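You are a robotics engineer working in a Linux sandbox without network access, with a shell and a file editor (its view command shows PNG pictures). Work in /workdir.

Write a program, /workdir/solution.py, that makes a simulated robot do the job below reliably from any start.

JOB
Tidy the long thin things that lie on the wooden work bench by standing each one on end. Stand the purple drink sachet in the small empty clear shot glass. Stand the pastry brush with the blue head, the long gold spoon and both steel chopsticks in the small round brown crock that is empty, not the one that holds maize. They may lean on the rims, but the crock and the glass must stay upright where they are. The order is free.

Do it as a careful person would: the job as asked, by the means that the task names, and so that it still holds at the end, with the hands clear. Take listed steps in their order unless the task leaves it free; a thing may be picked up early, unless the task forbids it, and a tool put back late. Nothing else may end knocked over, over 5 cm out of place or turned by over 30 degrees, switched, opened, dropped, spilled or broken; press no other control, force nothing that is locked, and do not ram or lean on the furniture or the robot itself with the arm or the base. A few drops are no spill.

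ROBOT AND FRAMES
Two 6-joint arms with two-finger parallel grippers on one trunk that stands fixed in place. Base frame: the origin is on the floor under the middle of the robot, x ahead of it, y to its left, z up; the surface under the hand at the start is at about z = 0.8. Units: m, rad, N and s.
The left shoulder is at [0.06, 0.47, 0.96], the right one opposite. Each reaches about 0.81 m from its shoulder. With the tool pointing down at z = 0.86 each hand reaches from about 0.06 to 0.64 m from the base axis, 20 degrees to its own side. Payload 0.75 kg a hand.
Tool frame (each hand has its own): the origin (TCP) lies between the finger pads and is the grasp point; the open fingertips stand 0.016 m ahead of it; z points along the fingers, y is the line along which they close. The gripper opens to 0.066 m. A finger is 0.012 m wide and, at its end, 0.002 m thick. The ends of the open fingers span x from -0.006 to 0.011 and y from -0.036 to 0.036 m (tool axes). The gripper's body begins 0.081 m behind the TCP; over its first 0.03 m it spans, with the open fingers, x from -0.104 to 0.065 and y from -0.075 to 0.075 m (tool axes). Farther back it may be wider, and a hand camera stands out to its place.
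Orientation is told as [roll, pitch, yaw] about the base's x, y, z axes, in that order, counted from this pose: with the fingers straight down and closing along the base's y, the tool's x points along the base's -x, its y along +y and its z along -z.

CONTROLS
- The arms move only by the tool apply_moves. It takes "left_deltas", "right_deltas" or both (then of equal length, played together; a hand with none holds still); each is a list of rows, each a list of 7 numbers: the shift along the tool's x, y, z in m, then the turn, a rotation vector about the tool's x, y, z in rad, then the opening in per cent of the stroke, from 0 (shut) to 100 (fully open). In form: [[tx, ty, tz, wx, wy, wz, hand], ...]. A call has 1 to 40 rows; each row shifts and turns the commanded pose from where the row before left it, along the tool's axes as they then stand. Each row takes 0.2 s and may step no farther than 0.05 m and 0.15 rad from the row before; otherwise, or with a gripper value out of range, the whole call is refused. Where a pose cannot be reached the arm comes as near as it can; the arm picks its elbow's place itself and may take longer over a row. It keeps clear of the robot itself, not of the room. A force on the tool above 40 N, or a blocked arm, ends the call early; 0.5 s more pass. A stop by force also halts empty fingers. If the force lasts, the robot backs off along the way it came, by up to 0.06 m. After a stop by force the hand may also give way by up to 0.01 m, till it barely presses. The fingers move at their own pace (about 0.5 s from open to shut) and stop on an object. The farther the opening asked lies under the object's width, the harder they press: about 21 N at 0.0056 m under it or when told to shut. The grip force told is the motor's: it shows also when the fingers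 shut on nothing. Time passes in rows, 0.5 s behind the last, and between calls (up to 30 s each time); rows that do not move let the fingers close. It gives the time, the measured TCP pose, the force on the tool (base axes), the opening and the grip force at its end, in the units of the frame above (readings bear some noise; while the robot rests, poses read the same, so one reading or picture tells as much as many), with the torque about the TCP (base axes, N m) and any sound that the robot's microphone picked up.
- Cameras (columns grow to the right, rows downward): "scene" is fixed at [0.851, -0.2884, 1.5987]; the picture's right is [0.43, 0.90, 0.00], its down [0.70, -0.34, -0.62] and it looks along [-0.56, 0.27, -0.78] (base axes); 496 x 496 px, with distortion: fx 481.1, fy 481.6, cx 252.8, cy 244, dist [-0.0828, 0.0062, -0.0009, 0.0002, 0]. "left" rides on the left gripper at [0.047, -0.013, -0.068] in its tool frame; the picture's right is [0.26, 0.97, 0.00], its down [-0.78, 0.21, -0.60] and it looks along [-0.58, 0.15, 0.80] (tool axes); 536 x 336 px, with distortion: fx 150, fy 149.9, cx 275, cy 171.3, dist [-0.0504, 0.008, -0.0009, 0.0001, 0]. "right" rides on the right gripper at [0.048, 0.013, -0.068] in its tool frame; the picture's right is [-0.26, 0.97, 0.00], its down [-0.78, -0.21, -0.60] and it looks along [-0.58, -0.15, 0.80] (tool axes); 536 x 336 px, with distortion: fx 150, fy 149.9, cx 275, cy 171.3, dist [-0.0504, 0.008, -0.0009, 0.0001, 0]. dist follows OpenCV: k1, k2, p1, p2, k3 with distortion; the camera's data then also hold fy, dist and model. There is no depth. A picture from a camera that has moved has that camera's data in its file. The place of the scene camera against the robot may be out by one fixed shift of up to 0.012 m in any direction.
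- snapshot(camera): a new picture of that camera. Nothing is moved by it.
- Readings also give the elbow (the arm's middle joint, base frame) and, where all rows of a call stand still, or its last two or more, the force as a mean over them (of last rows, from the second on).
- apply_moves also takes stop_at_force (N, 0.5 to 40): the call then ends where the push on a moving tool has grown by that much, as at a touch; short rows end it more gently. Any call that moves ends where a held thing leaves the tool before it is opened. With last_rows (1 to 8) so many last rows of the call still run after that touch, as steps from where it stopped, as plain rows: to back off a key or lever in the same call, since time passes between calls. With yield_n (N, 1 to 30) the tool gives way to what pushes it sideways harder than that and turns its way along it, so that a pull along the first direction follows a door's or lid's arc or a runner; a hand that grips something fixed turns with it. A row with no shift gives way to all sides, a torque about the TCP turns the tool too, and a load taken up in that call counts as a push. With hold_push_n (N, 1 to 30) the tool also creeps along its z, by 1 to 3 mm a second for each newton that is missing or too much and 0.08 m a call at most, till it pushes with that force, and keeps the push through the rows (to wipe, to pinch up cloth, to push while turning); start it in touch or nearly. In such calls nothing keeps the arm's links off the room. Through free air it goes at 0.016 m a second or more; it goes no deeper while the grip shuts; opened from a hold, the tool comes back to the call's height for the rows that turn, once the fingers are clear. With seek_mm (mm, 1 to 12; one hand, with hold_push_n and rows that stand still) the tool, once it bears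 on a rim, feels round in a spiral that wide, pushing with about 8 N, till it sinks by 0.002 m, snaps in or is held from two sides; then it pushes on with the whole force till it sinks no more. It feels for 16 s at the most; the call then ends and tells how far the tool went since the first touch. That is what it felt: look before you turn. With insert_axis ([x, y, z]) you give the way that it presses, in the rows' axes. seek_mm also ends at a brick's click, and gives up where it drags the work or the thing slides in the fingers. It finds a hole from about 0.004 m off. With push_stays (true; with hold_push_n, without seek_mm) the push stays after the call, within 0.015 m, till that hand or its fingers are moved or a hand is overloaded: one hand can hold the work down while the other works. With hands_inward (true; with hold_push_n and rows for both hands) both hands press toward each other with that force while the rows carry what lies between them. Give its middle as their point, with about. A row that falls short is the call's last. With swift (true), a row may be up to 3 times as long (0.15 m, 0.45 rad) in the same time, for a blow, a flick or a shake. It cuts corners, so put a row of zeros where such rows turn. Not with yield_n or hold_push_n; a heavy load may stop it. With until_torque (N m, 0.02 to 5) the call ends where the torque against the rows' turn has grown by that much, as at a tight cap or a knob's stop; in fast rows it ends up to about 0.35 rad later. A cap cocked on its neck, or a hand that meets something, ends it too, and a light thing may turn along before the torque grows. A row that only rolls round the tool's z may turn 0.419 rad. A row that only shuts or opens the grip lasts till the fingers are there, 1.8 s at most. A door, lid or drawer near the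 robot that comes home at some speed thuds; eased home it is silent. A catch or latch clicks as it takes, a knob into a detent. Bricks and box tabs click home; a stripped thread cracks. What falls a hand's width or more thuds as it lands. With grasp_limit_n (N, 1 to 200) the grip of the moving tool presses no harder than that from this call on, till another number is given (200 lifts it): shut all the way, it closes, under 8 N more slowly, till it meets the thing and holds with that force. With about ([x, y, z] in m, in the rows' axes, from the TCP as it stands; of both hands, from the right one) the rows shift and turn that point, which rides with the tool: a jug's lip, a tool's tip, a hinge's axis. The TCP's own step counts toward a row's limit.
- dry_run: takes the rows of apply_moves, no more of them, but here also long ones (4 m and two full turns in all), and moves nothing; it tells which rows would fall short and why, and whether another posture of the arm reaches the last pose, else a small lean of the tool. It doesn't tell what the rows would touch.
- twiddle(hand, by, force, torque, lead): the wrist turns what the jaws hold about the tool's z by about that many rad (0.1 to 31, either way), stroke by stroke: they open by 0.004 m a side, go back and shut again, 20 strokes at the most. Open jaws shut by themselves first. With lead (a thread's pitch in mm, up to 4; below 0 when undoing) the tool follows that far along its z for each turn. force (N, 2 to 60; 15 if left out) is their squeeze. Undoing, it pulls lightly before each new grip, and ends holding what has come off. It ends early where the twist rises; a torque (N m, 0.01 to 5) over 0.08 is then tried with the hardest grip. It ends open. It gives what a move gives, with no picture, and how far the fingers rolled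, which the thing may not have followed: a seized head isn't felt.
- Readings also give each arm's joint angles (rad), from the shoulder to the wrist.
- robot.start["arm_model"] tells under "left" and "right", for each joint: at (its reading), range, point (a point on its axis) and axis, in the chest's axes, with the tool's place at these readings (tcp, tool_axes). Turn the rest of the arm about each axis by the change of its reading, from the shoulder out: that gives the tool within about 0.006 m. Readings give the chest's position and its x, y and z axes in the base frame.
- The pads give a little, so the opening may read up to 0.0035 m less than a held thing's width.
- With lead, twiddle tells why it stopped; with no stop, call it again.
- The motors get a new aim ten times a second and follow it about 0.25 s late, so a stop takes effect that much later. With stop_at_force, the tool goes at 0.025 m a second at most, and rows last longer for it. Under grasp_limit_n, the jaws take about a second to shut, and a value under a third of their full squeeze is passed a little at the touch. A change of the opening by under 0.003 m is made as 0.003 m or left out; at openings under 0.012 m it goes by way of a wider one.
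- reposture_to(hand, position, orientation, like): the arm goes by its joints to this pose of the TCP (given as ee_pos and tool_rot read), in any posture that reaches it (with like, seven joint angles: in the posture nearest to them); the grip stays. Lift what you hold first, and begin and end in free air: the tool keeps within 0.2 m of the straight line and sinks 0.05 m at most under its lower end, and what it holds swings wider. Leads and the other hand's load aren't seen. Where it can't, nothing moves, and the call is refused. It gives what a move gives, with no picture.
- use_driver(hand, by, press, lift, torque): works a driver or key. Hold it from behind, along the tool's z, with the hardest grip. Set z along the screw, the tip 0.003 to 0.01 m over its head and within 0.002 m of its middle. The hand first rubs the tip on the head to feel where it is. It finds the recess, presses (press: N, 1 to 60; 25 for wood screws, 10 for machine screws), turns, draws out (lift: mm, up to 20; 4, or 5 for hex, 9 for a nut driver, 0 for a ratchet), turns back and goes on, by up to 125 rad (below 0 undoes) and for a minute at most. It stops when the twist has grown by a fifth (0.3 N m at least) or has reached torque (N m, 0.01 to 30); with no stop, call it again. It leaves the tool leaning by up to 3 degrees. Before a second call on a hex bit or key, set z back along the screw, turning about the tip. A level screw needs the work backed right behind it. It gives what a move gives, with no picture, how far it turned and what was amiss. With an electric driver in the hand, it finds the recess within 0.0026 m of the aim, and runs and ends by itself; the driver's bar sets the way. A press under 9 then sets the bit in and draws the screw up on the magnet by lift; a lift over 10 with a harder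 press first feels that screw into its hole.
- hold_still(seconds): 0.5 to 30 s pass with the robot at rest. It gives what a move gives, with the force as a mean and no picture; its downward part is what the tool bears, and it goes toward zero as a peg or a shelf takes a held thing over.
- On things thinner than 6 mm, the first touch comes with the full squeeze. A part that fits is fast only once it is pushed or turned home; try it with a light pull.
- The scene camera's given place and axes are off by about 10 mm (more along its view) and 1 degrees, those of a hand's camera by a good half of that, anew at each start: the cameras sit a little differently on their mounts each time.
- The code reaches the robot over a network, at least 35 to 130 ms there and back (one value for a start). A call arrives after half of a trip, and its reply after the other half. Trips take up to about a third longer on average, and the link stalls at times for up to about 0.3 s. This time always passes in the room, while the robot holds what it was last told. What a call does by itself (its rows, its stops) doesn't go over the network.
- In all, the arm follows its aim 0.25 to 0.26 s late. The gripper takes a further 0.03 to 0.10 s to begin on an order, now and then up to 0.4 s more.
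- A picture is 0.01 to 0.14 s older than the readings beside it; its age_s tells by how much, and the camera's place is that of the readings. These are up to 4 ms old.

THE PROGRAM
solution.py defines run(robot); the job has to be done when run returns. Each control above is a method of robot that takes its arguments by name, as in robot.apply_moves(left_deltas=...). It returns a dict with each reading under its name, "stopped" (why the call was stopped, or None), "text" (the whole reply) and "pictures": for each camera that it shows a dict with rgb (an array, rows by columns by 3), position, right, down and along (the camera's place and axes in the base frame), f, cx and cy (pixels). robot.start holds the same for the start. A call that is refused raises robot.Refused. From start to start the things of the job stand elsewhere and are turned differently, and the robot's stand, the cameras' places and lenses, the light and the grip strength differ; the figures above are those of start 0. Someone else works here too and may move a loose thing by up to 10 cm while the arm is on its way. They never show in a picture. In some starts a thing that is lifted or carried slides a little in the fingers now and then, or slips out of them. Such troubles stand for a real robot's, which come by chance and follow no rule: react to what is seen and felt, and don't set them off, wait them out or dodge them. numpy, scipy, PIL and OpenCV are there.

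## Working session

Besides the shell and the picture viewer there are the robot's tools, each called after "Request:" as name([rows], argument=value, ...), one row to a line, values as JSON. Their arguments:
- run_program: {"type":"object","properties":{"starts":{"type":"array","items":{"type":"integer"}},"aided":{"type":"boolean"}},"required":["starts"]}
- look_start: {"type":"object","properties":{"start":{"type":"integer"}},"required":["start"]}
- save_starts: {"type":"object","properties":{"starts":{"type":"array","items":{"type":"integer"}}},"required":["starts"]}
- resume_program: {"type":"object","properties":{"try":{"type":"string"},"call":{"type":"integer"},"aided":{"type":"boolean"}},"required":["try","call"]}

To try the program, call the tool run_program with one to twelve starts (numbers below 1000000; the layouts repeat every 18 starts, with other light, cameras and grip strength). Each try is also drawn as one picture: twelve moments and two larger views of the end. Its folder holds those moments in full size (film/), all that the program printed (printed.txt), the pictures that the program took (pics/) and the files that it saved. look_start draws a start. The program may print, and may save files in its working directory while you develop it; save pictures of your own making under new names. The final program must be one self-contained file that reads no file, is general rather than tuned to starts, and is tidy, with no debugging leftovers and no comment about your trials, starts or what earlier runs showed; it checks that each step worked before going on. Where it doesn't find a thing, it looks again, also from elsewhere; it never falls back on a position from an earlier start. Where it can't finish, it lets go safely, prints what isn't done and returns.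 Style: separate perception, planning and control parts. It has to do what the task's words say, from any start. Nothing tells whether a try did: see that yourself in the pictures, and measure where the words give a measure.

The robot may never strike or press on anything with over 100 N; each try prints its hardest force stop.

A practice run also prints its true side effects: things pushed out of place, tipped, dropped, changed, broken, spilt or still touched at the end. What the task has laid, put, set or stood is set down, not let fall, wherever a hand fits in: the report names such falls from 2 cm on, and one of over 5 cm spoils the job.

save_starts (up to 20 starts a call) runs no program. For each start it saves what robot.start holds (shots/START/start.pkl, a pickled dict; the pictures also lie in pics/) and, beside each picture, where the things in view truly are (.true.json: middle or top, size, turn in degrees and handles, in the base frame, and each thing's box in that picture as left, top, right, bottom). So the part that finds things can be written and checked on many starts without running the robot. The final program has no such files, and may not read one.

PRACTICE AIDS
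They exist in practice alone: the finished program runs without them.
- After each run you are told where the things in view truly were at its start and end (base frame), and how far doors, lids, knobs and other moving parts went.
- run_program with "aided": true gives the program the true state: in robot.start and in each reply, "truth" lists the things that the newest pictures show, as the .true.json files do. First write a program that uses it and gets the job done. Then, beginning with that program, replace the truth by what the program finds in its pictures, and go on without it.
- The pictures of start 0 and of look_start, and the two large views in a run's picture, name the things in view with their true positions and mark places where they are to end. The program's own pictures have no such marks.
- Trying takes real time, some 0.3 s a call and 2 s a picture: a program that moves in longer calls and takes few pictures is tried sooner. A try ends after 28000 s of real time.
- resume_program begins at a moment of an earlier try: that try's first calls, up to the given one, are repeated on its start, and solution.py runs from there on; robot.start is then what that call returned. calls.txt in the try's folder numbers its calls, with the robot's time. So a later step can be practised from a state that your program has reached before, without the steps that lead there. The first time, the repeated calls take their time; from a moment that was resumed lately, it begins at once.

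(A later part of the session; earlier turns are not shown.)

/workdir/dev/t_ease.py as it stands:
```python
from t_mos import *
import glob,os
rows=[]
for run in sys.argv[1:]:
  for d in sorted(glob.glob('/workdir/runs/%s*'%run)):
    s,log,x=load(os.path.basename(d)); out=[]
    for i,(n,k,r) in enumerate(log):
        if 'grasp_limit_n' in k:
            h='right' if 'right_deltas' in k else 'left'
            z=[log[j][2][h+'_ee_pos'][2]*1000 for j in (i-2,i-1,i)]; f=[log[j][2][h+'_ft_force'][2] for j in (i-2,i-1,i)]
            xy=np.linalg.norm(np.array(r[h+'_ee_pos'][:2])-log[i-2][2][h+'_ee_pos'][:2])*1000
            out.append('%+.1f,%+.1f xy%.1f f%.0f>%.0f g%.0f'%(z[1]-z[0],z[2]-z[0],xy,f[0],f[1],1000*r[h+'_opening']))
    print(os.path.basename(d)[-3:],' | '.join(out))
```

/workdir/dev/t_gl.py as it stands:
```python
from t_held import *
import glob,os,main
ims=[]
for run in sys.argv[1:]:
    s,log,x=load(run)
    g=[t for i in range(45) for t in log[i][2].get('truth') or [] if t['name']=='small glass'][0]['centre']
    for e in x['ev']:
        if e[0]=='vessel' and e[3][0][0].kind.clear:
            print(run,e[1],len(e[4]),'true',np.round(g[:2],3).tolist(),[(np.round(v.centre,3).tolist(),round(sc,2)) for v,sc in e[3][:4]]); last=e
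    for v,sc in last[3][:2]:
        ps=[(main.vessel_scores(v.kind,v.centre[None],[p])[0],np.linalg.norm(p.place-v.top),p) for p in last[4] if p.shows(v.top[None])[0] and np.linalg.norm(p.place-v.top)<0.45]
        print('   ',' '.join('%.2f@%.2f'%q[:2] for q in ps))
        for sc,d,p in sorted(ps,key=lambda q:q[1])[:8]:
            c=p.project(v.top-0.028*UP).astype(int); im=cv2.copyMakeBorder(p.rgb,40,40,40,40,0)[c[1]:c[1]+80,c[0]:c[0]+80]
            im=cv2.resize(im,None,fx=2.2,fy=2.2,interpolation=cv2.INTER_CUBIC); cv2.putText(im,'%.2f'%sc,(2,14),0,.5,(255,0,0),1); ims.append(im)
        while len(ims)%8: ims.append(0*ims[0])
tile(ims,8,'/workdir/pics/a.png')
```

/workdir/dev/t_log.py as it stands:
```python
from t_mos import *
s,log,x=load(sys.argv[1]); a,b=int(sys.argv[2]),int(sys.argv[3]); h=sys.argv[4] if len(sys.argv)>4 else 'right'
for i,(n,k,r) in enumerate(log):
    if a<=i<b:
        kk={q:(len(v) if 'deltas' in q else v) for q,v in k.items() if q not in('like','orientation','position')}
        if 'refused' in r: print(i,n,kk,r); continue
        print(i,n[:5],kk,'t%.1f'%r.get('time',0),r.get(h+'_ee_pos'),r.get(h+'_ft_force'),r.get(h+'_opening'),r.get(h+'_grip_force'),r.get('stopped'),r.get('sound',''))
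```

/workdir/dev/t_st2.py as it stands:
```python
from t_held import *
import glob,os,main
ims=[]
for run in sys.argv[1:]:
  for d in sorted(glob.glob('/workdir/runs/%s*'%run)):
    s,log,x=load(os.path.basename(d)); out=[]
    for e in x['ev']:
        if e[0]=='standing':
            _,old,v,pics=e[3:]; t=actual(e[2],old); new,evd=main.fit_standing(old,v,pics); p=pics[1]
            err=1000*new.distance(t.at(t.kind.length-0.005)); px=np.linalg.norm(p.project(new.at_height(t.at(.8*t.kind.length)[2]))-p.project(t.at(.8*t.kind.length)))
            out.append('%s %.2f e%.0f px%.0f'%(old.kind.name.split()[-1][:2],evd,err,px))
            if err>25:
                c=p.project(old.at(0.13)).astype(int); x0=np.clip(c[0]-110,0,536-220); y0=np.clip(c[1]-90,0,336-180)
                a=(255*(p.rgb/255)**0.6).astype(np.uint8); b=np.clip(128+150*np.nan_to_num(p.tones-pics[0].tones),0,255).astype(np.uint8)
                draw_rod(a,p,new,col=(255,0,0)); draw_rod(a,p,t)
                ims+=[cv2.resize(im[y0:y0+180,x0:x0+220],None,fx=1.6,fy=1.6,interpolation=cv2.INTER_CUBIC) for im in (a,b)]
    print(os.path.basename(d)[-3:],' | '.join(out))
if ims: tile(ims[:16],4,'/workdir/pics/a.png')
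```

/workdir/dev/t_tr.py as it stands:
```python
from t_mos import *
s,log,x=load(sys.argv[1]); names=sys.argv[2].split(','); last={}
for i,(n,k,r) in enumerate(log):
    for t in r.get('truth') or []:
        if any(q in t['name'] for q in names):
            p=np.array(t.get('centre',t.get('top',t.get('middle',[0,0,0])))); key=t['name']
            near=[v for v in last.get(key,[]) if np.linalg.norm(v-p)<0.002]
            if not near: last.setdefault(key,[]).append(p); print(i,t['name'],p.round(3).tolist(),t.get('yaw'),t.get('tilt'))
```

Request:
run_program(starts=[201,211,212,213,214,215,216,217,218,220], aided=true)

```text
start 201: the program ran to its end; ended at 390 s after 176 calls; force stops 0; side effects: none; picture: runs/012_start201/film.png
truly, at the start (base frame, m): drink sachet middle [0.447, -0.194, 0.804], turned -32.0 degrees; shot top [0.55, -0.16, 0.808], turned 90.0 degrees; pastry brush middle [0.36, -0.418, 0.806], turned 123.0 degrees; long spoon middle [0.454, 0.342, 0.802], turned 55.0 degrees; steel chopstick middle [0.437, -0.267, 0.802], turned 176.0 degrees; steel chopstick middle [0.431, 0.112, 0.802], turned -141.0 degrees; small crock middle [0.53, -0.05, 0.851], turned 90.0 degrees; small glass middle [0.55, -0.159, 0.828], turned 90.0 degrees; rice wine bowl middle [0.63, 0.092, 0.823], turned 90.0 degrees; soybean measuring cup middle [0.635, 0.22, 0.85], turned -90.0 degrees; steel cup middle [0.655, -0.04, 0.839], turned 90.0 degrees; stone mortar middle [0.665, -0.27, 0.843], turned 90.0 degrees; tea cup middle [0.675, -0.13, 0.833], turned 90.0 degrees; garlic clove middle [0.604, -0.425, 0.81], turned 90.0 degrees; side dish plate middle [0.62, -0.425, 0.81], turned 90.0 degrees; garlic clove middle [0.628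, -0.425, 0.81], turned 90.0 degrees
truly, at the end (base frame, m): drink sachet middle [0.558, -0.145, 0.867], turned -123.0 degrees; shot top [0.55, -0.16, 0.808], turned 90.0 degrees; pastry brush middle [0.561, -0.039, 0.907], turned -162.0 degrees; crock top [0.53, -0.05, 0.805], turned 90.0 degrees; long spoon middle [0.5, -0.032, 0.909], turned -30.0 degrees; steel chopstick middle [0.529, -0.089, 0.916], turned -78.0 degrees; steel chopstick middle [0.534, -0.013, 0.916], turned 94.0 degrees; hand vacuum power button middle [0.455, 0.75, 0.897], slid to -0.0 (shut 0.0, open 0.002); garlic clove middle [0.604, -0.425, 0.81], turned 90.0 degrees; side dish plate middle [0.62, -0.425, 0.81], turned 90.0 degrees; hand vacuum middle [0.536, 0.75, 0.821], turned -180.0 degrees; garlic clove middle [0.628, -0.425, 0.81], turned 90.0 degrees
truly, parts that move: hand vacuum power button slides from 0 (shut) to 2 (open) mm: -0 at the start, -0 to -0 on the way, -0 at the end
cal 3422 cr0.41/0.10 gl0.24/0.12 sa0.56 br0.43 sp0.54 ch0.72 ch0.67
[45] sache r-1 t10 s110 l15 A0.58 g19.9 H0.77,2 H0.66,5 S0.58,23deg
[66] brush r+1 t20 s155 l9 A0.61 g16.3 H0.62,2 H0.64,0 S0.70,11deg
[90] spoon l-1 t10 s170 l12 A0.58 g6.9 H0.54,1 H0.66,3 S0.64,13deg
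[116] chops r+1 t0 s155 l4 A0.61 g4.6 H0.77,0 H0.67,0 S0.72,7deg
[138] chops l+1 t10 s170 l4 A0.69 g4.6 H0.67,0 H0.73,1 S0.72,6deg br0.14 sp0.19 ch0.21 sa0.20Done: each thing was seen to stand in its vessel.
cpu 87

start 211: the program ran to its end; ended at 539 s after 225 calls; force stops 0; side effects: none; picture: runs/012_start211/film.png
truly, at the start (base frame, m): drink sachet middle [0.48, -0.13, 0.804], turned -180.0 degrees; shot top [0.453, -0.066, 0.808], turned -152.0 degrees; pastry brush middle [0.449, -0.368, 0.806], turned -43.0 degrees; long spoon middle [0.391, 0.444, 0.802], turned 7.0 degrees; steel chopstick middle [0.438, -0.182, 0.802], turned -7.0 degrees; steel chopstick middle [0.396, 0.23, 0.802], turned -136.0 degrees; small glass middle [0.452, -0.067, 0.828], turned -152.0 degrees; small crock middle [0.53, 0.05, 0.851], turned 90.0 degrees; rice wine bowl middle [0.63, 0.192, 0.823], turned 90.0 degrees; steel cup middle [0.655, 0.06, 0.839], turned 90.0 degrees; stone mortar middle [0.665, -0.17, 0.843], turned 90.0 degrees; garlic clove middle [0.604, -0.325, 0.81], turned 90.0 degrees; tea cup middle [0.675, -0.03, 0.833], turned 90.0 degrees; soybean measuring cup middle [0.635, 0.32, 0.85], turned -90.0 degrees; side dish plate middle [0.62, -0.325, 0.81], turned 90.0 degrees; garlic clove middle [0.628, -0.325, 0.81], turned 90.0 degrees
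truly, at the end (base frame, m): drink sachet middle [0.457, -0.05, 0.867], turned 74.0 degrees; shot top [0.453, -0.066, 0.808], turned -152.0 degrees; pastry brush middle [0.531, 0.016, 0.907], turned 92.0 degrees; crock top [0.53, 0.05, 0.805], turned 90.0 degrees; long spoon middle [0.521, 0.085, 0.907], turned -72.0 degrees; steel chopstick middle [0.497, 0.045, 0.898], turned 12.0 degrees; steel chopstick middle [0.568, 0.05, 0.917], turned 178.0 degrees
truly, parts that move: hand vacuum power button slides from 0 (shut) to 2 (open) mm: -0 at the start, -0 to -0 on the way, -0 at the end
cal 2818 cr0.42/0.12 gl0.19/0.17 gl0.17/0.15 gl0.16/0.15 gl0.16/0.15 sa0.58 br0.52 sp0.42 ch0.73 ch0.64
[63] sache r-1 t30 s110 l15 A0.57 g19.9 H0.74,4 H0.74,3 H0.72,6 S0.48,20deg
[89] brush r+1 t10 s155 l9 A0.60 g16.2 H0.78,0 H0.69,3 S0.73,12deg
[111] spoon l-1 t0 s185 l12 A0.62 g7.0Setback with the long spoon: a move was stopped (stopped in row 14 (left hand): the held thing left the tool; the commanded pose is now the measured one).
 sp0.47
[137] spoon l+1 t10 s155 l12 A0.46 g7.0 H0.60,3 H0.61,3 H0.69,10 S0.80,15deg
[161] chops l-1 t10 s200 l4 A0.74 g4.5 H0.66,1 H0.71,3 S0.68,5deg
[184] chops r-1 t10 s140 l4 A0.68 g4.5 H0.51,6 H0.55,4 H0.60,6 S0.49,38deg br0.19 sp0.20 ch0.19 sa0.15Done: each thing was seen to stand in its vessel.
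cpu 123

start 212: the program ran to its end; ended at 407 s after 181 calls; force stops 0; side effects: none; picture: runs/012_start212/film.png
truly, at the start (base frame, m): drink sachet middle [0.466, -0.197, 0.804], turned -55.0 degrees; shot top [0.578, -0.108, 0.808], turned -170.0 degrees; pastry brush middle [0.401, -0.421, 0.806], turned 39.0 degrees; crock top [0.453, -0.044, 0.805], turned -13.0 degrees; long spoon middle [0.5, 0.359, 0.802], turned -9.0 degrees; steel chopstick middle [0.45, -0.28, 0.802], turned -180.0 degrees; steel chopstick middle [0.46, 0.117, 0.802], turned -44.0 degrees; small crock middle [0.453, -0.044, 0.851], turned -13.0 degrees; garlic clove middle [0.604, -0.425, 0.81], turned 90.0 degrees; rice wine bowl middle [0.63, 0.092, 0.823], turned 90.0 degrees; small glass middle [0.577, -0.108, 0.828], turned -170.0 degrees; stone mortar middle [0.665, -0.27, 0.843], turned 90.0 degrees; side dish plate middle [0.62, -0.425, 0.81], turned 90.0 degrees; garlic clove middle [0.628, -0.425, 0.81], turned 90.0 degrees; soybean measuring cup middle [0.635, 0.22, 0.85], turned -90.0 degrees; wooden pestle middle [0.715, -0.385, 0.895], turned 90.0 degrees
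truly, at the end (base frame, m): drink sachet middle [0.587, -0.094, 0.867], turned 55.0 degrees; shot top [0.578, -0.108, 0.808], turned -170.0 degrees; pastry brush middle [0.484, -0.032, 0.907], turned -167.0 degrees; long spoon middle [0.433, -0.014, 0.909], turned -64.0 degrees; steel chopstick middle [0.471, -0.076, 0.899], turned -69.0 degrees; steel chopstick middle [0.462, -0.007, 0.916], turned -121.0 degrees; garlic clove middle [0.604, -0.425, 0.81], turned 90.0 degrees; side dish plate middle [0.62, -0.425, 0.81], turned 90.0 degrees; hand vacuum middle [0.536, 0.75, 0.821], turned -180.0 degrees; garlic clove middle [0.628, -0.425, 0.81], turned 90.0 degrees
truly, parts that move: hand vacuum power button slides from 0 (shut) to 2 (open) mm: -0 at the start, -0 to -0 on the way, -0 at the end
cal 1799 cr0.48/0.13 gl0.24/0.13 sa0.52 br0.49 sp0.43 ch0.68 ch0.63
[45] sache r-1 t0 s110 l15 A0.45 g19.8 H0.55,1 H0.58,6 S0.57,22deg
[70] brush r+1 t0 s185 l9 A0.65 g17.0 H0.62,0 H0.63,0 S0.67,10deg
[96] spoon l-1 t10 s170 l12 A0.52 g7.0 H0.51,0 H0.59,6 S0.60,10deg
[119] chops r+1 t0 s140 l4 A0.62 g4.6 H0.66,4 H0.66,3 H0.60,5 S0.56,28deg
[144] chops l-1 t10 s140 l4 A0.73 g4.6 H0.64,2 H0.60,4 S0.61,4deg br0.25 sp0.07 ch0.12 sa0.20Done: each thing was seen to stand in its vessel.
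cpu 84

start 213: the program ran to its end; ended at 396 s after 182 calls; force stops 0; side effects: none; picture: runs/012_start213/film.png
truly, at the start (base frame, m): drink sachet middle [0.48, -0.18, 0.804], turned -180.0 degrees; shot top [0.488, -0.128, 0.808], turned -5.0 degrees; pastry brush middle [0.447, -0.419, 0.806], turned 45.0 degrees; long spoon middle [0.455, 0.421, 0.802], turned 91.0 degrees; steel chopstick middle [0.466, -0.281, 0.802], turned -180.0 degrees; steel chopstick middle [0.424, 0.209, 0.802], turned -25.0 degrees; small crock middle [0.464, -0.007, 0.851], turned -92.0 degrees; small glass middle [0.489, -0.128, 0.828], turned -5.0 degrees; rice wine bowl middle [0.63, 0.142, 0.823], turned 90.0 degrees; steel cup middle [0.655, 0.01, 0.839], turned 90.0 degrees; soybean measuring cup middle [0.635, 0.27, 0.85], turned -90.0 degrees; tea cup middle [0.675, -0.08, 0.833], turned 90.0 degrees
truly, at the end (base frame, m): drink sachet middle [0.492, -0.112, 0.867], turned 79.0 degrees; shot top [0.488, -0.128, 0.808], turned -5.0 degrees; pastry brush middle [0.432, -0.017, 0.908], turned 19.0 degrees; crock top [0.464, -0.007, 0.805], turned -92.0 degrees; long spoon middle [0.467, 0.03, 0.907], turned -97.0 degrees; steel chopstick middle [0.461, -0.045, 0.916], turned -98.0 degrees; steel chopstick middle [0.441, 0.019, 0.898], turned -58.0 degrees; garlic clove middle [0.604, -0.375, 0.81], turned 90.0 degrees
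truly, parts that move: hand vacuum power button slides from 0 (shut) to 2 (open) mm: -0 at the start, -0 to -0 on the way, -0 at the end
cal 4132 cr0.54/0.12 gl0.27/0.13 sa0.56 br0.53 sp0.56 ch0.69 ch0.67
[45] sache r+1 t10 s100 l15 A0.65 g19.8 H0.50,11 H0.51,10 H0.46,4 S0.57,22deg
[67] brush r+1 t-15 s155 l9 A0.58 g16.3 H0.58,11 H0.57,11 H0.44,12 S0.54,10deg
[92] spoon l+1 t10 s170 l12 A0.59 g7.2 H0.74,5 H0.67,3 H0.76,4 S0.55,16deg
[117] chops r+1 t0 s155 l4 A0.66 g4.7 H0.58,0 H0.62,4 S0.55,8deg
[141] chops l-1 t10 s140 l4 A0.77 g4.6 H0.72,4 H0.69,3 H0.63,1 S0.54,15deg br0.07 sp0.26 ch0.24 sa0.13Done: each thing was seen to stand in its vessel.
cpu 88

start 214: the program ran to its end; ended at 462 s after 205 calls; force stops 0; side effects: none; picture: runs/012_start214/film.png
truly, at the start (base frame, m): drink sachet middle [0.448, -0.181, 0.804], turned 126.0 degrees; shot top [0.536, -0.167, 0.808], turned 166.0 degrees; pastry brush middle [0.472, -0.387, 0.806], turned -51.0 degrees; long spoon middle [0.399, 0.324, 0.802], turned -74.0 degrees; steel chopstick middle [0.364, -0.225, 0.802], turned 86.0 degrees; steel chopstick middle [0.46, 0.2, 0.802], turned -180.0 degrees; small crock middle [0.45, -0.008, 0.851], turned 128.0 degrees; small glass middle [0.535, -0.167, 0.828], turned 166.0 degrees; rice wine bowl middle [0.63, 0.092, 0.823], turned 90.0 degrees; soybean measuring cup middle [0.635, 0.22, 0.85], turned -90.0 degrees; steel cup middle [0.655, -0.04, 0.839], turned 90.0 degrees; stone mortar middle [0.665, -0.27, 0.843], turned 90.0 degrees; garlic clove middle [0.604, -0.425, 0.81], turned 90.0 degrees; tea cup middle [0.675, -0.13, 0.833], turned 90.0 degrees; side dish plate middle [0.62, -0.425, 0.81], turned 90.0 degrees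; garlic clove middle [0.628, -0.425, 0.81], turned 90.0 degrees
truly, at the end (base frame, m): drink sachet middle [0.552, -0.165, 0.868], turned -173.0 degrees; shot top [0.537, -0.167, 0.808], turned 166.0 degrees; pastry brush middle [0.481, 0.004, 0.907], turned -165.0 degrees; crock top [0.45, -0.008, 0.805], turned 128.0 degrees; long spoon middle [0.422, 0.008, 0.9], turned -36.0 degrees; steel chopstick middle [0.443, 0.026, 0.917], turned 104.0 degrees; steel chopstick middle [0.416, -0.014, 0.917], turned 172.0 degrees; garlic clove middle [0.604, -0.425, 0.81], turned 90.0 degrees; side dish plate middle [0.62, -0.425, 0.81], turned 90.0 degrees; garlic clove middle [0.628, -0.425, 0.81], turned 90.0 degrees
truly, parts that move: hand vacuum power button slides from 0 (shut) to 2 (open) mm: -0 at the start, -0 to -0 on the way, -0 at the end
cal 4480 cr0.44/0.15 gl0.26/0.12 sa0.52 br0.48 sp0.52 ch0.69 ch0.63
[45] sache r+1 t-15 s90 l15 A0.42 g20.1 H0.70,3 H0.77,2 S0.81,21deg
[65] brush r+1 t20 s155 l9 A0.63 g16.3 H0.64,2 H0.68,1 S0.72,10deg
[89] spoon l+1 t0 s140 l12 A0.01Setback with the long spoon: it no longer lies where it was seen.
 sp0.50
[100] spoon l+1 t0 s140 l12 A0.71 g6.8 H0.60,4 H0.60,4 H0.68,4 S0.66,27deg
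[124] chops r-1 t20 s155 l4 A0.67 g4.6 H0.69,1 H0.57,2 S0.56,4deg
[149] chops l-1 t20 s200 l4 A0.72 g4.6 H0.60,1 H0.65,2 S0.72,6deg br0.02 sp0.29 sp0.09 ch0.21 sa0.31 sa0.22 sa0.14Done: each thing was seen to stand in its vessel.
cpu 109

start 215: the program ran to its end; ended at 634 s after 300 calls; force stops 0; side effects: none; picture: runs/012_start215/film.png
truly, at the start (base frame, m): drink sachet middle [0.48, -0.18, 0.804], turned -180.0 degrees; shot top [0.516, -0.109, 0.808], turned 59.0 degrees; pastry brush middle [0.39, -0.357, 0.806], turned 67.0 degrees; long spoon middle [0.393, 0.345, 0.802], turned -27.0 degrees; steel chopstick middle [0.467, -0.226, 0.802], turned 172.0 degrees; steel chopstick middle [0.421, 0.13, 0.802], turned 2.0 degrees; small crock middle [0.477, 0.013, 0.851], turned -14.0 degrees; rice wine bowl middle [0.63, 0.142, 0.823], turned 90.0 degrees; small glass middle [0.517, -0.108, 0.828], turned 59.0 degrees; soybean measuring cup middle [0.635, 0.27, 0.85], turned -90.0 degrees; steel cup middle [0.655, 0.01, 0.839], turned 90.0 degrees; tea cup middle [0.675, -0.08, 0.833], turned 90.0 degrees
truly, at the end (base frame, m): drink sachet middle [0.521, -0.09, 0.867], turned 73.0 degrees; shot top [0.517, -0.107, 0.808], turned 56.0 degrees; pastry brush middle [0.51, 0.02, 0.906], turned -167.0 degrees; crock top [0.477, 0.013, 0.805], turned -14.0 degrees; long spoon middle [0.441, 0.021, 0.907], turned -11.0 degrees; steel chopstick middle [0.467, 0.048, 0.917], turned 100.0 degrees; steel chopstick middle [0.5, -0.018, 0.916], turned 143.0 degrees; garlic clove middle [0.604, -0.375, 0.81], turned 90.0 degrees
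truly, parts that move: hand vacuum power button slides from 0 (shut) to 2 (open) mm: -0 at the start, -0 to -0 on the way, -0 at the end
cal 5444 cr0.51/0.13 gl0.29/0.14 sa0.54 br0.46 sp0.49 ch0.71 ch0.67
[45] sache r+1 t10 s100 l15 A0.59 g19.8 H0.60,2 H0.54,6 S0.58,22deg
[65] brush r+1 t0 s185 l9 A0.64 g17.0Setback with the pastry brush: a move was stopped (stopped in row 6 (right hand): the held thing left the tool; the commanded pose is now the measured one).
 br0.49
[88] brush r+1 t0 s185 l9 A0.64 g17.0 H0.59,19 H0.57,13 H0.60,19 H0.55,17 H0.74,12 S0.72,17deg
[121] spoon l-1 t0 s185 l12 A0.74 g7.0Setback with the long spoon: a move was stopped (stopped in row 6 (left hand): the held thing left the tool; the commanded pose is now the measured one).
 sp0.39
[145] spoon l+1 t0 s170 l12 A0.71 g7.0Setback with the long spoon: a move was stopped (stopped in row 6 (left hand): the held thing left the tool; the commanded pose is now the measured one).
 sp0.49
[167] spoon l-1 t0 s185 l12 A0.75 g7.0Setback with the long spoon: a move was stopped (stopped in row 5 (left hand): the held thing left the tool; the commanded pose is now the measured one).
 sp0.44
[189] spoon l-1 t0 s185 l12 A0.76 g7.0 H0.67,4 H0.68,4 H0.70,3 S0.58,16deg
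[213] chops r-1 t10 s185 l4 A0.72 g4.5 H0.68,1 H0.64,4 S0.61,6deg
[235] chops l-1 t30 s200 l4 A0.82 g4.5 H0.53,8 H0.59,8 H0.60,8 S0.71,10deg br0.17 sp0.34 sp0.27 sp0.19 ch0.31 ch0.21 ch0.19 sa0.15Done: each thing was seen to stand in its vessel.
cpu 146

start 216: the program ran to its end; ended at 421 s after 186 calls; force stops 0; side effects: none; picture: runs/012_start216/film.png
truly, at the start (base frame, m): drink sachet middle [0.514, -0.194, 0.804], turned 4.0 degrees; shot top [0.53, -0.099, 0.808], turned -3.0 degrees; pastry brush middle [0.376, -0.348, 0.806], turned -54.0 degrees; long spoon middle [0.434, 0.209, 0.802], turned 5.0 degrees; steel chopstick middle [0.456, -0.228, 0.802], turned 3.0 degrees; steel chopstick middle [0.402, 0.147, 0.802], turned -8.0 degrees; small crock middle [0.415, -0.089, 0.851], turned -8.0 degrees; small glass middle [0.531, -0.099, 0.828], turned -3.0 degrees; stone mortar middle [0.665, -0.22, 0.843], turned 90.0 degrees; garlic clove middle [0.604, -0.375, 0.81], turned 90.0 degrees; side dish plate middle [0.62, -0.375, 0.81], turned 90.0 degrees; garlic clove middle [0.628, -0.375, 0.81], turned 90.0 degrees; tea cup middle [0.675, -0.08, 0.833], turned 90.0 degrees; wooden pestle middle [0.715, -0.335, 0.895], turned 90.0 degrees; steel cup middle [0.655, 0.01, 0.839], turned 90.0 degrees; rice wine bowl middle [0.63, 0.142, 0.823], turned 90.0 degrees
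truly, at the end (base frame, m): drink sachet middle [0.534, -0.083, 0.867], turned -99.0 degrees; shot top [0.53, -0.099, 0.808], turned -3.0 degrees; pastry brush middle [0.446, -0.079, 0.907], turned -166.0 degrees; crock top [0.415, -0.089, 0.805], turned -9.0 degrees; long spoon middle [0.38, -0.082, 0.906], turned -9.0 degrees; steel chopstick middle [0.423, -0.053, 0.917], turned -97.0 degrees; steel chopstick middle [0.396, -0.057, 0.917], turned -65.0 degrees; garlic clove middle [0.604, -0.375, 0.81], turned 90.0 degrees
truly, parts that move: hand vacuum power button slides from 0 (shut) to 2 (open) mm: -0 at the start, -0 to -0 on the way, -0 at the end
cal 5115 cr0.51/0.12 gl0.35/0.13 sa0.47 br0.50 sp0.49 ch0.70 ch0.69
[45] sache r+1 t0 s90 l15 A0.52 g20.2 H0.71,8 H0.71,7 H0.56,9 S0.53,19deg
[68] brush r+1 t20 s155 l9 A0.14Setback with the pastry brush: it no longer lies where it was seen.
 br0.49
[79] brush r+1 t20 s155 l9 A0.63 g16.0 H0.59,18 H0.51,19 H0.67,19 S0.73,12deg
[102] spoon l-1 t20 s140 l12 A0.69 g7.0 H0.65,5 H0.67,5 H0.62,15 S0.60,17deg
[126] chops r-1 t10 s200 l4 A0.74 g4.7 H0.69,2 H0.64,1 S0.58,4deg
[148] chops l-1 t10 s200 l4 A0.78 g4.7 H0.70,4 H0.71,3 H0.60,4 S0.56,4deg br0.14 sp0.23 ch0.18 sa0.19Done: each thing was seen to stand in its vessel.
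cpu 99

start 217: the program ran to its end; ended at 480 s after 201 calls; force stops 0; side effects: none; picture: runs/012_start217/film.png
truly, at the start (base frame, m): drink sachet middle [0.444, -0.189, 0.804], turned -162.0 degrees; shot top [0.574, -0.007, 0.808], turned -144.0 degrees; pastry brush middle [0.356, -0.374, 0.806], turned 127.0 degrees; long spoon middle [0.408, 0.353, 0.802], turned 46.0 degrees; steel chopstick middle [0.45, -0.23, 0.802], turned -180.0 degrees; steel chopstick middle [0.44, 0.143, 0.802], turned 58.0 degrees; small crock middle [0.429, -0.072, 0.851], turned 169.0 degrees; small glass middle [0.573, -0.008, 0.828], turned -144.0 degrees; rice wine bowl middle [0.63, 0.142, 0.823], turned 90.0 degrees; steel cup middle [0.655, 0.01, 0.839], turned 90.0 degrees; soybean measuring cup middle [0.635, 0.27, 0.85], turned -90.0 degrees; tea cup middle [0.675, -0.08, 0.833], turned 90.0 degrees; stone mortar middle [0.665, -0.22, 0.843], turned 90.0 degrees
truly, at the end (base frame, m): drink sachet middle [0.578, 0.009, 0.867], turned 75.0 degrees; shot top [0.574, -0.007, 0.808], turned -144.0 degrees; pastry brush middle [0.462, -0.072, 0.907], turned -178.0 degrees; crock top [0.429, -0.072, 0.805], turned 169.0 degrees; long spoon middle [0.406, -0.043, 0.907], turned -56.0 degrees; steel chopstick middle [0.429, -0.11, 0.916], turned -81.0 degrees; steel chopstick middle [0.445, -0.04, 0.916], turned -122.0 degrees; garlic clove middle [0.604, -0.375, 0.81], turned 90.0 degrees
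truly, parts that move: hand vacuum power button slides from 0 (shut) to 2 (open) mm: -0 at the start, -0 to -0 on the way, -0 at the end
cal 4365 cr0.47/0.12 gl0.26/0.12 sa0.50 br0.42 sp0.48 ch0.72 ch0.69
[45] sache r+1 t10 s110 l15 A0.02Setback with the drink sachet: it no longer lies where it was seen.
 sa0.39
[55] sache r+1 t10 s110 l15 A0.55 g20.0 H0.62,3 H0.66,1 S0.65,19deg
[76] brush r-1 t20 s140 l9 A0.62 g15.9 H0.61,0 H0.81,1 S0.81,10deg
[98] spoon l-1 t10 s170 l12 A0.56 g6.9 H0.62,7 H0.60,6 H0.70,12 S0.70,13deg
[125] chops l+1 t0 s155 l4 A0.72 g4.6 H0.62,3 H0.63,4 S0.62,7deg
[148] chops r+1 t0 s140 l4 A0.67 g4.6 H0.76,4 H0.81,4 H0.73,4 S0.71,10deg br0.30 br0.15 sp0.32 sp0.17 ch0.24 sa0.24Done: each thing was seen to stand in its vessel.
cpu 123

start 218: the program ran to its end; ended at 449 s after 215 calls; force stops 0; side effects: none; picture: runs/012_start218/film.png
truly, at the start (base frame, m): drink sachet middle [0.395, -0.147, 0.804], turned -95.0 degrees; shot top [0.52, -0.118, 0.808], turned 60.0 degrees; pastry brush middle [0.43, -0.38, 0.806], turned -21.0 degrees; long spoon middle [0.423, 0.409, 0.802], turned -35.0 degrees; steel chopstick middle [0.45, -0.23, 0.802], turned -180.0 degrees; steel chopstick middle [0.38, 0.234, 0.802], turned 3.0 degrees; small crock middle [0.468, 0.061, 0.851], turned -18.0 degrees; small glass middle [0.521, -0.117, 0.828], turned 60.0 degrees; stone mortar middle [0.665, -0.22, 0.843], turned 90.0 degrees; rice wine bowl middle [0.63, 0.142, 0.823], turned 90.0 degrees; garlic clove middle [0.604, -0.375, 0.81], turned 90.0 degrees
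truly, at the end (base frame, m): drink sachet middle [0.536, -0.116, 0.868], turned 6.0 degrees; shot top [0.52, -0.118, 0.808], turned 60.0 degrees; pastry brush middle [0.501, 0.067, 0.906], turned -169.0 degrees; crock top [0.468, 0.061, 0.805], turned -18.0 degrees; long spoon middle [0.432, 0.07, 0.904], turned -17.0 degrees; steel chopstick middle [0.471, 0.096, 0.917], turned 67.0 degrees; steel chopstick middle [0.457, 0.025, 0.917], turned 67.0 degrees; garlic clove middle [0.604, -0.375, 0.81], turned 90.0 degrees; side dish plate middle [0.62, -0.375, 0.81], turned 90.0 degrees
truly, parts that move: hand vacuum power button slides from 0 (shut) to 2 (open) mm: -0 at the start, -0 to -0 on the way, -0 at the end
cal 5687 cr0.51/0.12 gl0.30/0.15 sa0.53 br0.52 sp0.43 ch0.72 ch0.63
[45] sache r+1 t0 s90 l15 A0.50 g19.7 H0.80,0 H0.80,1 S0.80,22deg
[68] brush r-1 t10 s140 l9 A0.62 g15.8 H0.71,15 H0.72,27 H0.72,27 H0.80,27 S0.69,16deg
[99] spoon l+1 t0 s140 l12 A0.69 g7.0Setback with the long spoon: a move was stopped (stopped in row 6 (left hand): the held thing left the tool; the commanded pose is now the measured one).
 sp0.44
[123] spoon l+1 t0 s140 l12 A0.69 g7.0 H0.55,8 H0.60,9 H0.65,9 S0.40,21deg
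[147] chops r+1 t0 s185 l4 A0.69 g4.6 H0.66,1 H0.66,1 S0.64,7deg
[173] chops l-1 t40 s200 l4 A0.81 g4.6 H0.65,4 H0.62,4 H0.59,3 S0.63,4deg br0.04 sp0.20 ch0.14 sa0.10Done: each thing was seen to stand in its vessel.
cpu 106

start 220: the program ran to its end; ended at 397 s after 182 calls; force stops 0; side effects: none; picture: runs/012_start220/film.png
truly, at the start (base frame, m): drink sachet middle [0.37, -0.136, 0.804], turned 114.0 degrees; shot top [0.462, -0.184, 0.808], turned 152.0 degrees; pastry brush middle [0.407, -0.395, 0.806], turned -33.0 degrees; long spoon middle [0.366, 0.426, 0.802], turned 51.0 degrees; steel chopstick middle [0.408, -0.278, 0.802], turned 3.0 degrees; steel chopstick middle [0.387, 0.186, 0.802], turned -2.0 degrees; small crock middle [0.463, 0.076, 0.851], turned 60.0 degrees; small glass middle [0.461, -0.183, 0.828], turned 152.0 degrees; rice wine bowl middle [0.63, 0.142, 0.823], turned 90.0 degrees; stone mortar middle [0.665, -0.22, 0.843], turned 90.0 degrees; steel cup middle [0.655, 0.01, 0.839], turned 90.0 degrees
truly, at the end (base frame, m): drink sachet middle [0.477, -0.192, 0.867], turned 154.0 degrees; shot top [0.462, -0.184, 0.808], turned 152.0 degrees; pastry brush middle [0.495, 0.085, 0.907], turned -160.0 degrees; crock top [0.463, 0.076, 0.805], turned 60.0 degrees; long spoon middle [0.431, 0.094, 0.908], turned -27.0 degrees; steel chopstick middle [0.468, 0.041, 0.899], turned 97.0 degrees; steel chopstick middle [0.493, 0.058, 0.9], turned 127.0 degrees; garlic clove middle [0.604, -0.375, 0.81], turned 90.0 degrees
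truly, parts that move: hand vacuum power button slides from 0 (shut) to 2 (open) mm: -0 at the start, -0 to -0 on the way, -0 at the end
cal 5344 cr0.50/0.13 gl0.29/0.13 sa0.52 br0.55 sp0.46 ch0.66 ch0.63
[45] sache r+1 t0 s90 l15 A0.47 g19.6 H0.77,12 H0.64,13 H0.75,12 S0.72,24deg
[67] brush r-1 t10 s140 l9 A0.63 g15.8 H0.71,22 H0.66,23 H0.79,22 S0.72,14deg
[93] spoon l-1 t20 s140 l12 A0.55 g7.0 H0.64,4 H0.66,3 H0.73,1 S0.71,15deg
[119] chops l+1 t0 s155 l4 A0.71 g4.4 H0.58,0 H0.57,1 S0.59,6deg
[143] chops r-1 t10 s155 l4 A0.73 g4.8 H0.74,3 H0.73,3 H0.74,4 S0.67,27deg br0.14 sp0.19 ch0.16 sa0.13Done: each thing was seen to stand in its vessel.
cpu 93
```

```bash
cd /workdir/dev; python t_rel.py chop 012 2>/dev/null; python t_rel.py spoon 012 2>/dev/null;  python t_rel.py brush 012 2>/dev/null; python t_st2.py 012; python t_ease.py 012_start215 012_start218; python t_tr.py 012_start215 spoon,brush; python t_log.py 012_start215 124 136 left | cut -c1-200
```

```text
201 r tw160 | lean  4 foot r 24 z  7 rim r 32 brg  -74 | lean  7 foot r 24 z  5 rim r 36 brg  -78 | lean  7 foot r 24 z  5 rim r 36 brg  -78 | fit 7
201 l tw160 | lean  5 foot r 26 z  7 rim r 34 brg   77 | lean  6 foot r 25 z  5 rim r 35 brg   97 | lean  6 foot r 25 z  5 rim r 35 brg   94 | fit 6
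211 l tw  0 | lean  3 foot r 29 z  8 rim r 34 brg    5 | lean  5 foot r 28 z  5 rim r 36 brg   -2 | lean  5 foot r 28 z  5 rim r 36 brg   -2 | fit 5
211 r tw160 | lean  3 foot r 27 z  5 rim r 32 brg -179 | lean 35 foot r-30 z  5 rim r 32 brg -171 | lean 35 foot r-31 z  6 rim r 31 brg -168 | fit 38
212 r tw160 | lean  4 foot r 27 z  7 rim r 33 brg  -57 | lean 35 foot r-30 z  6 rim r 33 brg  -72 | lean 35 foot r-30 z  6 rim r 33 brg  -72 | fit 28
212 l tw160 | lean  4 foot r 24 z  7 rim r 32 brg   61 | lean  6 foot r 25 z  5 rim r 36 brg   59 | lean  6 foot r 25 z  5 rim r 36 brg   59 | fit 4
213 r tw160 | lean  4 foot r 27 z  9 rim r 33 brg  -87 | lean  8 foot r 22 z  5 rim r 35 brg  -98 | lean  8 foot r 22 z  5 rim r 35 brg  -98 | fit 8
213 l tw160 | lean  5 foot r 23 z  5 rim r 31 brg  141 | lean 35 foot r-30 z  6 rim r 32 brg  122 | lean 35 foot r-30 z  6 rim r 32 brg  122 | fit 15
214 r tw 20 | lean  5 foot r 25 z  5 rim r 33 brg  105 | lean  5 foot r 25 z  5 rim r 33 brg  104 | lean  5 foot r 25 z  5 rim r 33 brg  104 | fit 4
214 l tw160 | lean  3 foot r 26 z  5 rim r 31 brg -169 | lean  5 foot r 23 z  5 rim r 34 brg  166 | lean  5 foot r 23 z  5 rim r 33 brg  172 | fit 6
215 r tw 20 | lean  5 foot r 26 z  6 rim r 33 brg  102 | lean  6 foot r 24 z  6 rim r 34 brg  100 | lean  6 foot r 24 z  6 rim r 34 brg  100 | fit 6
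215 l tw 40 | lean  4 foot r 22 z  5 rim r 29 brg  -56 | lean  9 foot r 20 z  5 rim r 35 brg  -37 | lean  9 foot r 20 z  5 rim r 35 brg  -37 | fit 10
216 r tw  0 | lean  4 foot r 27 z  6 rim r 34 brg   67 | lean  5 foot r 27 z  5 rim r 35 brg   83 | lean  5 foot r 27 z  5 rim r 35 brg   83 | fit 4
216 l tw160 | lean  4 foot r 28 z  6 rim r 35 brg  116 | lean  5 foot r 27 z  5 rim r 35 brg  115 | lean  5 foot r 27 z  5 rim r 35 brg  115 | fit 4
217 l tw160 | lean  5 foot r 26 z 14 rim r 33 brg   56 | lean  7 foot r 22 z  5 rim r 33 brg   58 | lean  7 foot r 22 z  5 rim r 33 brg   58 | fit 7
217 r tw160 | lean  4 foot r 22 z 11 rim r 28 brg  -89 | lean 10 foot r 18 z  6 rim r 34 brg  -81 | lean 10 foot r 18 z  6 rim r 34 brg  -81 | fit 10
218 r tw  0 | lean  4 foot r 26 z  7 rim r 33 brg   70 | lean  5 foot r 24 z  5 rim r 33 brg   67 | lean  5 foot r 24 z  5 rim r 33 brg   67 | fit 7
218 l tw 40 | lean  2 foot r 29 z  9 rim r 33 brg -118 | lean  4 foot r 30 z  5 rim r 36 brg -113 | lean  4 foot r 30 z  5 rim r 36 brg -113 | fit 4
220 l tw160 | lean  4 foot r 25 z  9 rim r 32 brg   68 | lean  9 foot r 19 z  5 rim r 33 brg   72 | lean  9 foot r 19 z  5 rim r 33 brg   72 | fit 6
220 r tw160 | lean  5 foot r 23 z 10 rim r 30 brg  -72 | lean 34 foot r-27 z  5 rim r 33 brg  -80 | lean 33 foot r-26 z  5 rim r 32 brg  -83 | fit 27
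201 l twnan | lean 12 foot r 14 z  7 rim r 32 brg  152 | lean 12 foot r 13 z  6 rim r 32 brg  150 | lean 12 foot r 13 z  6 rim r 32 brg  150 | fit 13
211 l tw180 | lean 13 foot r  9 z 10 rim r 28 brg  109 | lean 14 foot r  9 z  6 rim r 31 brg  107 | lean 14 foot r  9 z  6 rim r 31 brg  107 | fit 15
212 l tw180 | lean 11 foot r 16 z 12 rim r 32 brg  134 | lean 11 foot r 16 z  5 rim r 33 brg  126 | lean 11 foot r 16 z  5 rim r 34 brg  118 | fit 10
213 l twnan | lean 13 foot r  8 z 13 rim r 27 brg   76 | lean 13 foot r 13 z  5 rim r 33 brg   81 | lean 14 foot r 12 z  5 rim r 34 brg   83 | fit 16
214 l twnan | lean 12 foot r 10 z  6 rim r 29 brg  148 | lean 24 foot r-11 z  4 rim r 29 brg  143 | lean 24 foot r-11 z  4 rim r 30 brg  144 | fit 27
215 l twnan | lean 13 foot r  9 z 10 rim r 29 brg  165 | lean 16 foot r  8 z  6 rim r 33 brg  170 | lean 16 foot r  8 z  6 rim r 33 brg  170 | fit 16
216 l twnan | lean 13 foot r 10 z 11 rim r 30 brg  150 | lean 15 foot r  8 z  6 rim r 32 brg  154 | lean 15 foot r  8 z  6 rim r 32 brg  154 | fit 17
217 l tw180 | lean 14 foot r  9 z  8 rim r 31 brg  132 | lean 15 foot r  9 z  6 rim r 33 brg  126 | lean 15 foot r 10 z  5 rim r 34 brg  124 | fit 13
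218 l twnan | lean 13 foot r  8 z  6 rim r 28 brg  165 | lean 19 foot r  3 z  4 rim r 34 brg  163 | lean 19 foot r  3 z  4 rim r 34 brg  163 | fit 21
220 l twnan | lean 13 foot r 11 z  6 rim r 31 brg  151 | lean 15 foot r  9 z  6 rim r 33 brg  153 | lean 15 foot r  9 z  6 rim r 33 brg  153 | fit 15
201 r tw  0 | lean  8 foot r 15 z  8 rim r 27 brg   15 | lean 10 foot r 15 z  6 rim r 31 brg   17 | lean 10 foot r 15 z  6 rim r 31 brg   17 | fit 11
211 r tw180 | lean  9 foot r 14 z  6 rim r 28 brg  -92 | lean 12 foot r 13 z  6 rim r 31 brg  -88 | lean 12 foot r 13 z  6 rim r 31 brg  -88 | fit 12
212 r tw  0 | lean  9 foot r 14 z  8 rim r 28 brg    9 | lean 11 foot r 14 z  6 rim r 31 brg   15 | lean 11 foot r 14 z  6 rim r 31 brg   15 | fit 10
213 r tw180 | lean  9 foot r 15 z  7 rim r 29 brg -163 | lean 10 foot r 15 z  6 rim r 31 brg -164 | lean 10 foot r 15 z  6 rim r 31 brg -164 | fit 10
214 r tw  0 | lean  9 foot r 15 z  6 rim r 29 brg   10 | lean 10 foot r 15 z  6 rim r 31 brg   14 | lean 10 foot r 15 z  6 rim r 31 brg   14 | fit 10
215 r tw  0 | lean 13 foot r  6 z  7 rim r 26 brg   17 | lean 16 foot r  5 z  7 rim r 30 brg   13 | lean 16 foot r  5 z  7 rim r 30 brg   13 | fit 17
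216 r tw  0 | lean  8 foot r 13 z  9 rim r 25 brg   10 | lean 11 foot r 13 z  6 rim r 30 brg   14 | lean 11 foot r 13 z  6 rim r 30 brg   14 | fit 12
217 r tw  0 | lean  9 foot r 15 z  6 rim r 29 brg   -1 | lean 10 foot r 15 z  6 rim r 31 brg    2 | lean 10 foot r 15 z  6 rim r 31 brg    2 | fit 10
218 r tw 20 | lean  8 foot r 10 z  8 rim r 22 brg   -3 | lean 16 foot r  6 z  7 rim r 31 brg   17 | lean 16 foot r  5 z  6 rim r 31 brg   11 | fit 16
220 r tw 20 | lean  8 foot r 14 z  9 rim r 26 brg   -4 | lean 10 foot r 13 z  7 rim r 28 brg   14 | lean 12 foot r 12 z  6 rim r 30 brg   21 | fit 14
201 sa 0.58 e3 px7 | br 0.70 e-1 px4 | sp 0.64 e0 px3 | ch 0.72 e3 px5 | ch 0.72 e2 px3
211 sa 0.48 e4 px8 | br 0.73 e-3 px2 | sp 0.80 e-2 px0 | ch 0.68 e0 px2 | ch 0.49 e1 px1
212 sa 0.57 e9 px10 | br 0.67 e2 px7 | sp 0.60 e15 px4 | ch 0.56 e27 px5 | ch 0.61 e11 px3
213 sa 0.57 e2 px5 | br 0.54 e-5 px1 | sp 0.55 e8 px6 | ch 0.55 e1 px0 | ch 0.54 e44 px22
214 sa 0.81 e-1 px1 | br 0.72 e-2 px3 | sp 0.66 e3 px1 | ch 0.56 e0 px3 | ch 0.72 e2 px4
215 sa 0.58 e-2 px2 | br 0.72 e-1 px3 | sp 0.58 e1 px2 | ch 0.61 e1 px3 | ch 0.71 e1 px2
216 sa 0.53 e3 px6 | br 0.73 e1 px6 | sp 0.60 e1 px1 | ch 0.58 e3 px2 | ch 0.56 e1 px3
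217 sa 0.65 e4 px7 | br 0.81 e3 px7 | sp 0.70 e7 px5 | ch 0.62 e2 px3 | ch 0.71 e2 px2
218 sa 0.80 e-2 px2 | br 0.69 e-2 px1 | sp 0.40 e6 px8 | ch 0.64 e5 px4 | ch 0.63 e2 px3
220 sa 0.72 e-1 px2 | br 0.72 e3 px2 | sp 0.71 e-1 px1 | ch 0.59 e4 px4 | ch 0.67 e15 px3
215 +0.1,+0.0 xy1.2 f12>-2 g20 | +0.0,+0.1 xy0.4 f20>3 g17 | +0.2,+0.2 xy1.0 f24>-6 g17 | +0.1,+0.3 xy1.2 f22>0 g7 | +0.2,+0.2 xy0.5 f16>-5 g7 | +0.1,+0.3 xy0.8 f18>-2 g7 | +0.2,+0.3 xy0.1 f17>-2 g7 | +0.1,+0.1 xy0.8 f14>-1 g4 | +0.4,+0.6 xy1.2 f13>1 g4
218 +0.2,+0.3 xy1.0 f17>2 g20 | +0.4,+0.7 xy1.7 f21>0 g16 | +0.0,+0.0 xy1.1 f22>-0 g7 | +0.0,+0.0 xy1.5 f22>2 g7 | +0.9,+1.4 xy1.1 f14>-4 g5 | -0.1,+0.6 xy0.2 f16>0 g5
0 pastry brush [0.39, -0.357, 0.806] 67.0 0
0 long spoon [0.393, 0.345, 0.802] -27.0 1
75 pastry brush [0.388, -0.358, 0.806] 67.0 0
99 pastry brush [0.388, -0.359, 0.85] 67.0 0
100 pastry brush [0.479, 0.026, 1.027] 163.0 75
101 pastry brush [0.514, 0.024, 1.029] -168.0 85
102 pastry brush [0.513, 0.023, 1.026] -163.0 85
104 pastry brush [0.506, 0.021, 1.025] -165.0 78
106 pastry brush [0.505, 0.022, 1.019] -163.0 81
107 pastry brush [0.505, 0.022, 1.021] -163.0 82
111 pastry brush [0.507, 0.02, 0.98] -164.0 77
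112 pastry brush [0.504, 0.022, 0.979] -164.0 77
113 pastry brush [0.506, 0.02, 0.919] -163.0 77
114 pastry brush [0.506, 0.022, 0.92] -165.0 77
115 pastry brush [0.505, 0.021, 0.908] -165.0 77
118 pastry brush [0.51, 0.02, 0.906] -167.0 74
131 long spoon [0.392, 0.346, 0.844] -28.0 1
132 long spoon [0.39, 0.323, 0.802] -36.0 1
154 long spoon [0.386, 0.325, 0.802] -35.0 1
176 long spoon [0.385, 0.327, 0.802] -35.0 1
198 long spoon [0.384, 0.328, 0.846] -35.0 1
199 long spoon [0.476, 0.149, 1.044] -94.0 86
200 long spoon [0.443, 0.02, 1.031] -17.0 101
205 long spoon [0.443, 0.022, 0.985] -16.0 103
206 long spoon [0.444, 0.02, 0.926] -15.0 103
207 long spoon [0.445, 0.021, 0.914] -15.0 103
210 long spoon [0.441, 0.021, 0.907] -10.0 106
124 snaps {'camera': 'left'} t0.0 None None None None None 
125 apply {'left_deltas': 4} t261.9 [0.3269, 0.3784, 0.8259] [1.9, 0.3, 7.7] 0.031 0.1 None 
126 apply {'left_deltas': 3} t263.1 [0.3267, 0.3782, 0.8161] [1.0, 0.1, 14.7] 0.031 0.0 None 
127 apply {'left_deltas': 2} t264.2 [0.3268, 0.3782, 0.816] [-2.2, 0.6, 21.8] 0.031 0.0 None 
128 apply {'left_deltas': 1} t265.0 [0.3268, 0.3783, 0.8161] [0.1, -0.9, 0.3] 0.0314 0.7 None 
129 apply {'left_deltas': 3, 'grasp_limit_n': 20.0} t267.2 [0.3269, 0.3794, 0.8163] [0.2, 0.1, 0.1] 0.007 27.1 None 
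130 snaps {'camera': 'right'} t0.0 None None None None None 
131 apply {'left_deltas': 6} t269.1 [0.3251, 0.3793, 0.859] [0.6, 0.1, -11.2] 0.007 26.7 None 
132 apply {'left_deltas': 40} t271.8 [0.3382, 0.3501, 0.8563] [0.5, 0.6, 1.0] 0.0 25.7 stopped in row 6 (left hand): the held thing left the tool; the commanded pose is now the measured one 
133 apply {'left_deltas': 3} t273.0 [0.3382, 0.3501, 0.8563] [0.4, -0.6, 0.3] 0.0 25.7 None 
134 apply {'left_deltas': 3} t274.4 [0.3387, 0.3496, 0.8563] [3.2, -2.9, 1.4] 0.0189 0.1 None 
135 repos {'hand': 'left'} t275.2 [0.3387, 0.3496, 0.8563] [0.4, -0.2, -1.2] 0.0189 0.0 None 
```

```bash
cd /workdir/dev; rm -f ../pics/a.png; python t_gl.py 012_start211 | cut -c1-260
```

```text
012_start211 45 20 true [0.452, -0.067] [([0.455, -0.068], np.float64(0.19)), ([0.65, -0.043], np.float64(0.17)), ([0.613, 0.324], np.float64(0.1)), ([0.643, -0.103], np.float64(0.09))]
012_start211 51 23 true [0.452, -0.067] [([0.455, -0.068], np.float64(0.17)), ([0.65, -0.043], np.float64(0.15)), ([0.613, 0.324], np.float64(0.1)), ([0.583, 0.183], np.float64(0.08))]
012_start211 57 26 true [0.452, -0.067] [([0.455, -0.068], np.float64(0.16)), ([0.65, -0.043], np.float64(0.15)), ([0.613, 0.324], np.float64(0.1)), ([0.583, 0.183], np.float64(0.08))]
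012_start211 63 29 true [0.452, -0.067] [([0.455, -0.068], np.float64(0.16)), ([0.65, -0.043], np.float64(0.15)), ([0.613, 0.324], np.float64(0.1)), ([0.583, 0.183], np.float64(0.08))]
    0.03@0.37 0.14@0.26 0.06@0.30 0.03@0.36 0.13@0.30 0.08@0.28 0.00@0.43 0.13@0.22 0.19@0.26 0.16@0.25 0.02@0.40 0.11@0.27 0.08@0.23 0.06@0.25 0.02@0.35 0.07@0.33 0.17@0.29 0.04@0.30
    0.08@0.37 0.10@0.30 0.00@0.40 0.08@0.36 0.09@0.37 0.10@0.31 0.13@0.36 0.00@0.41 0.00@0.43
```

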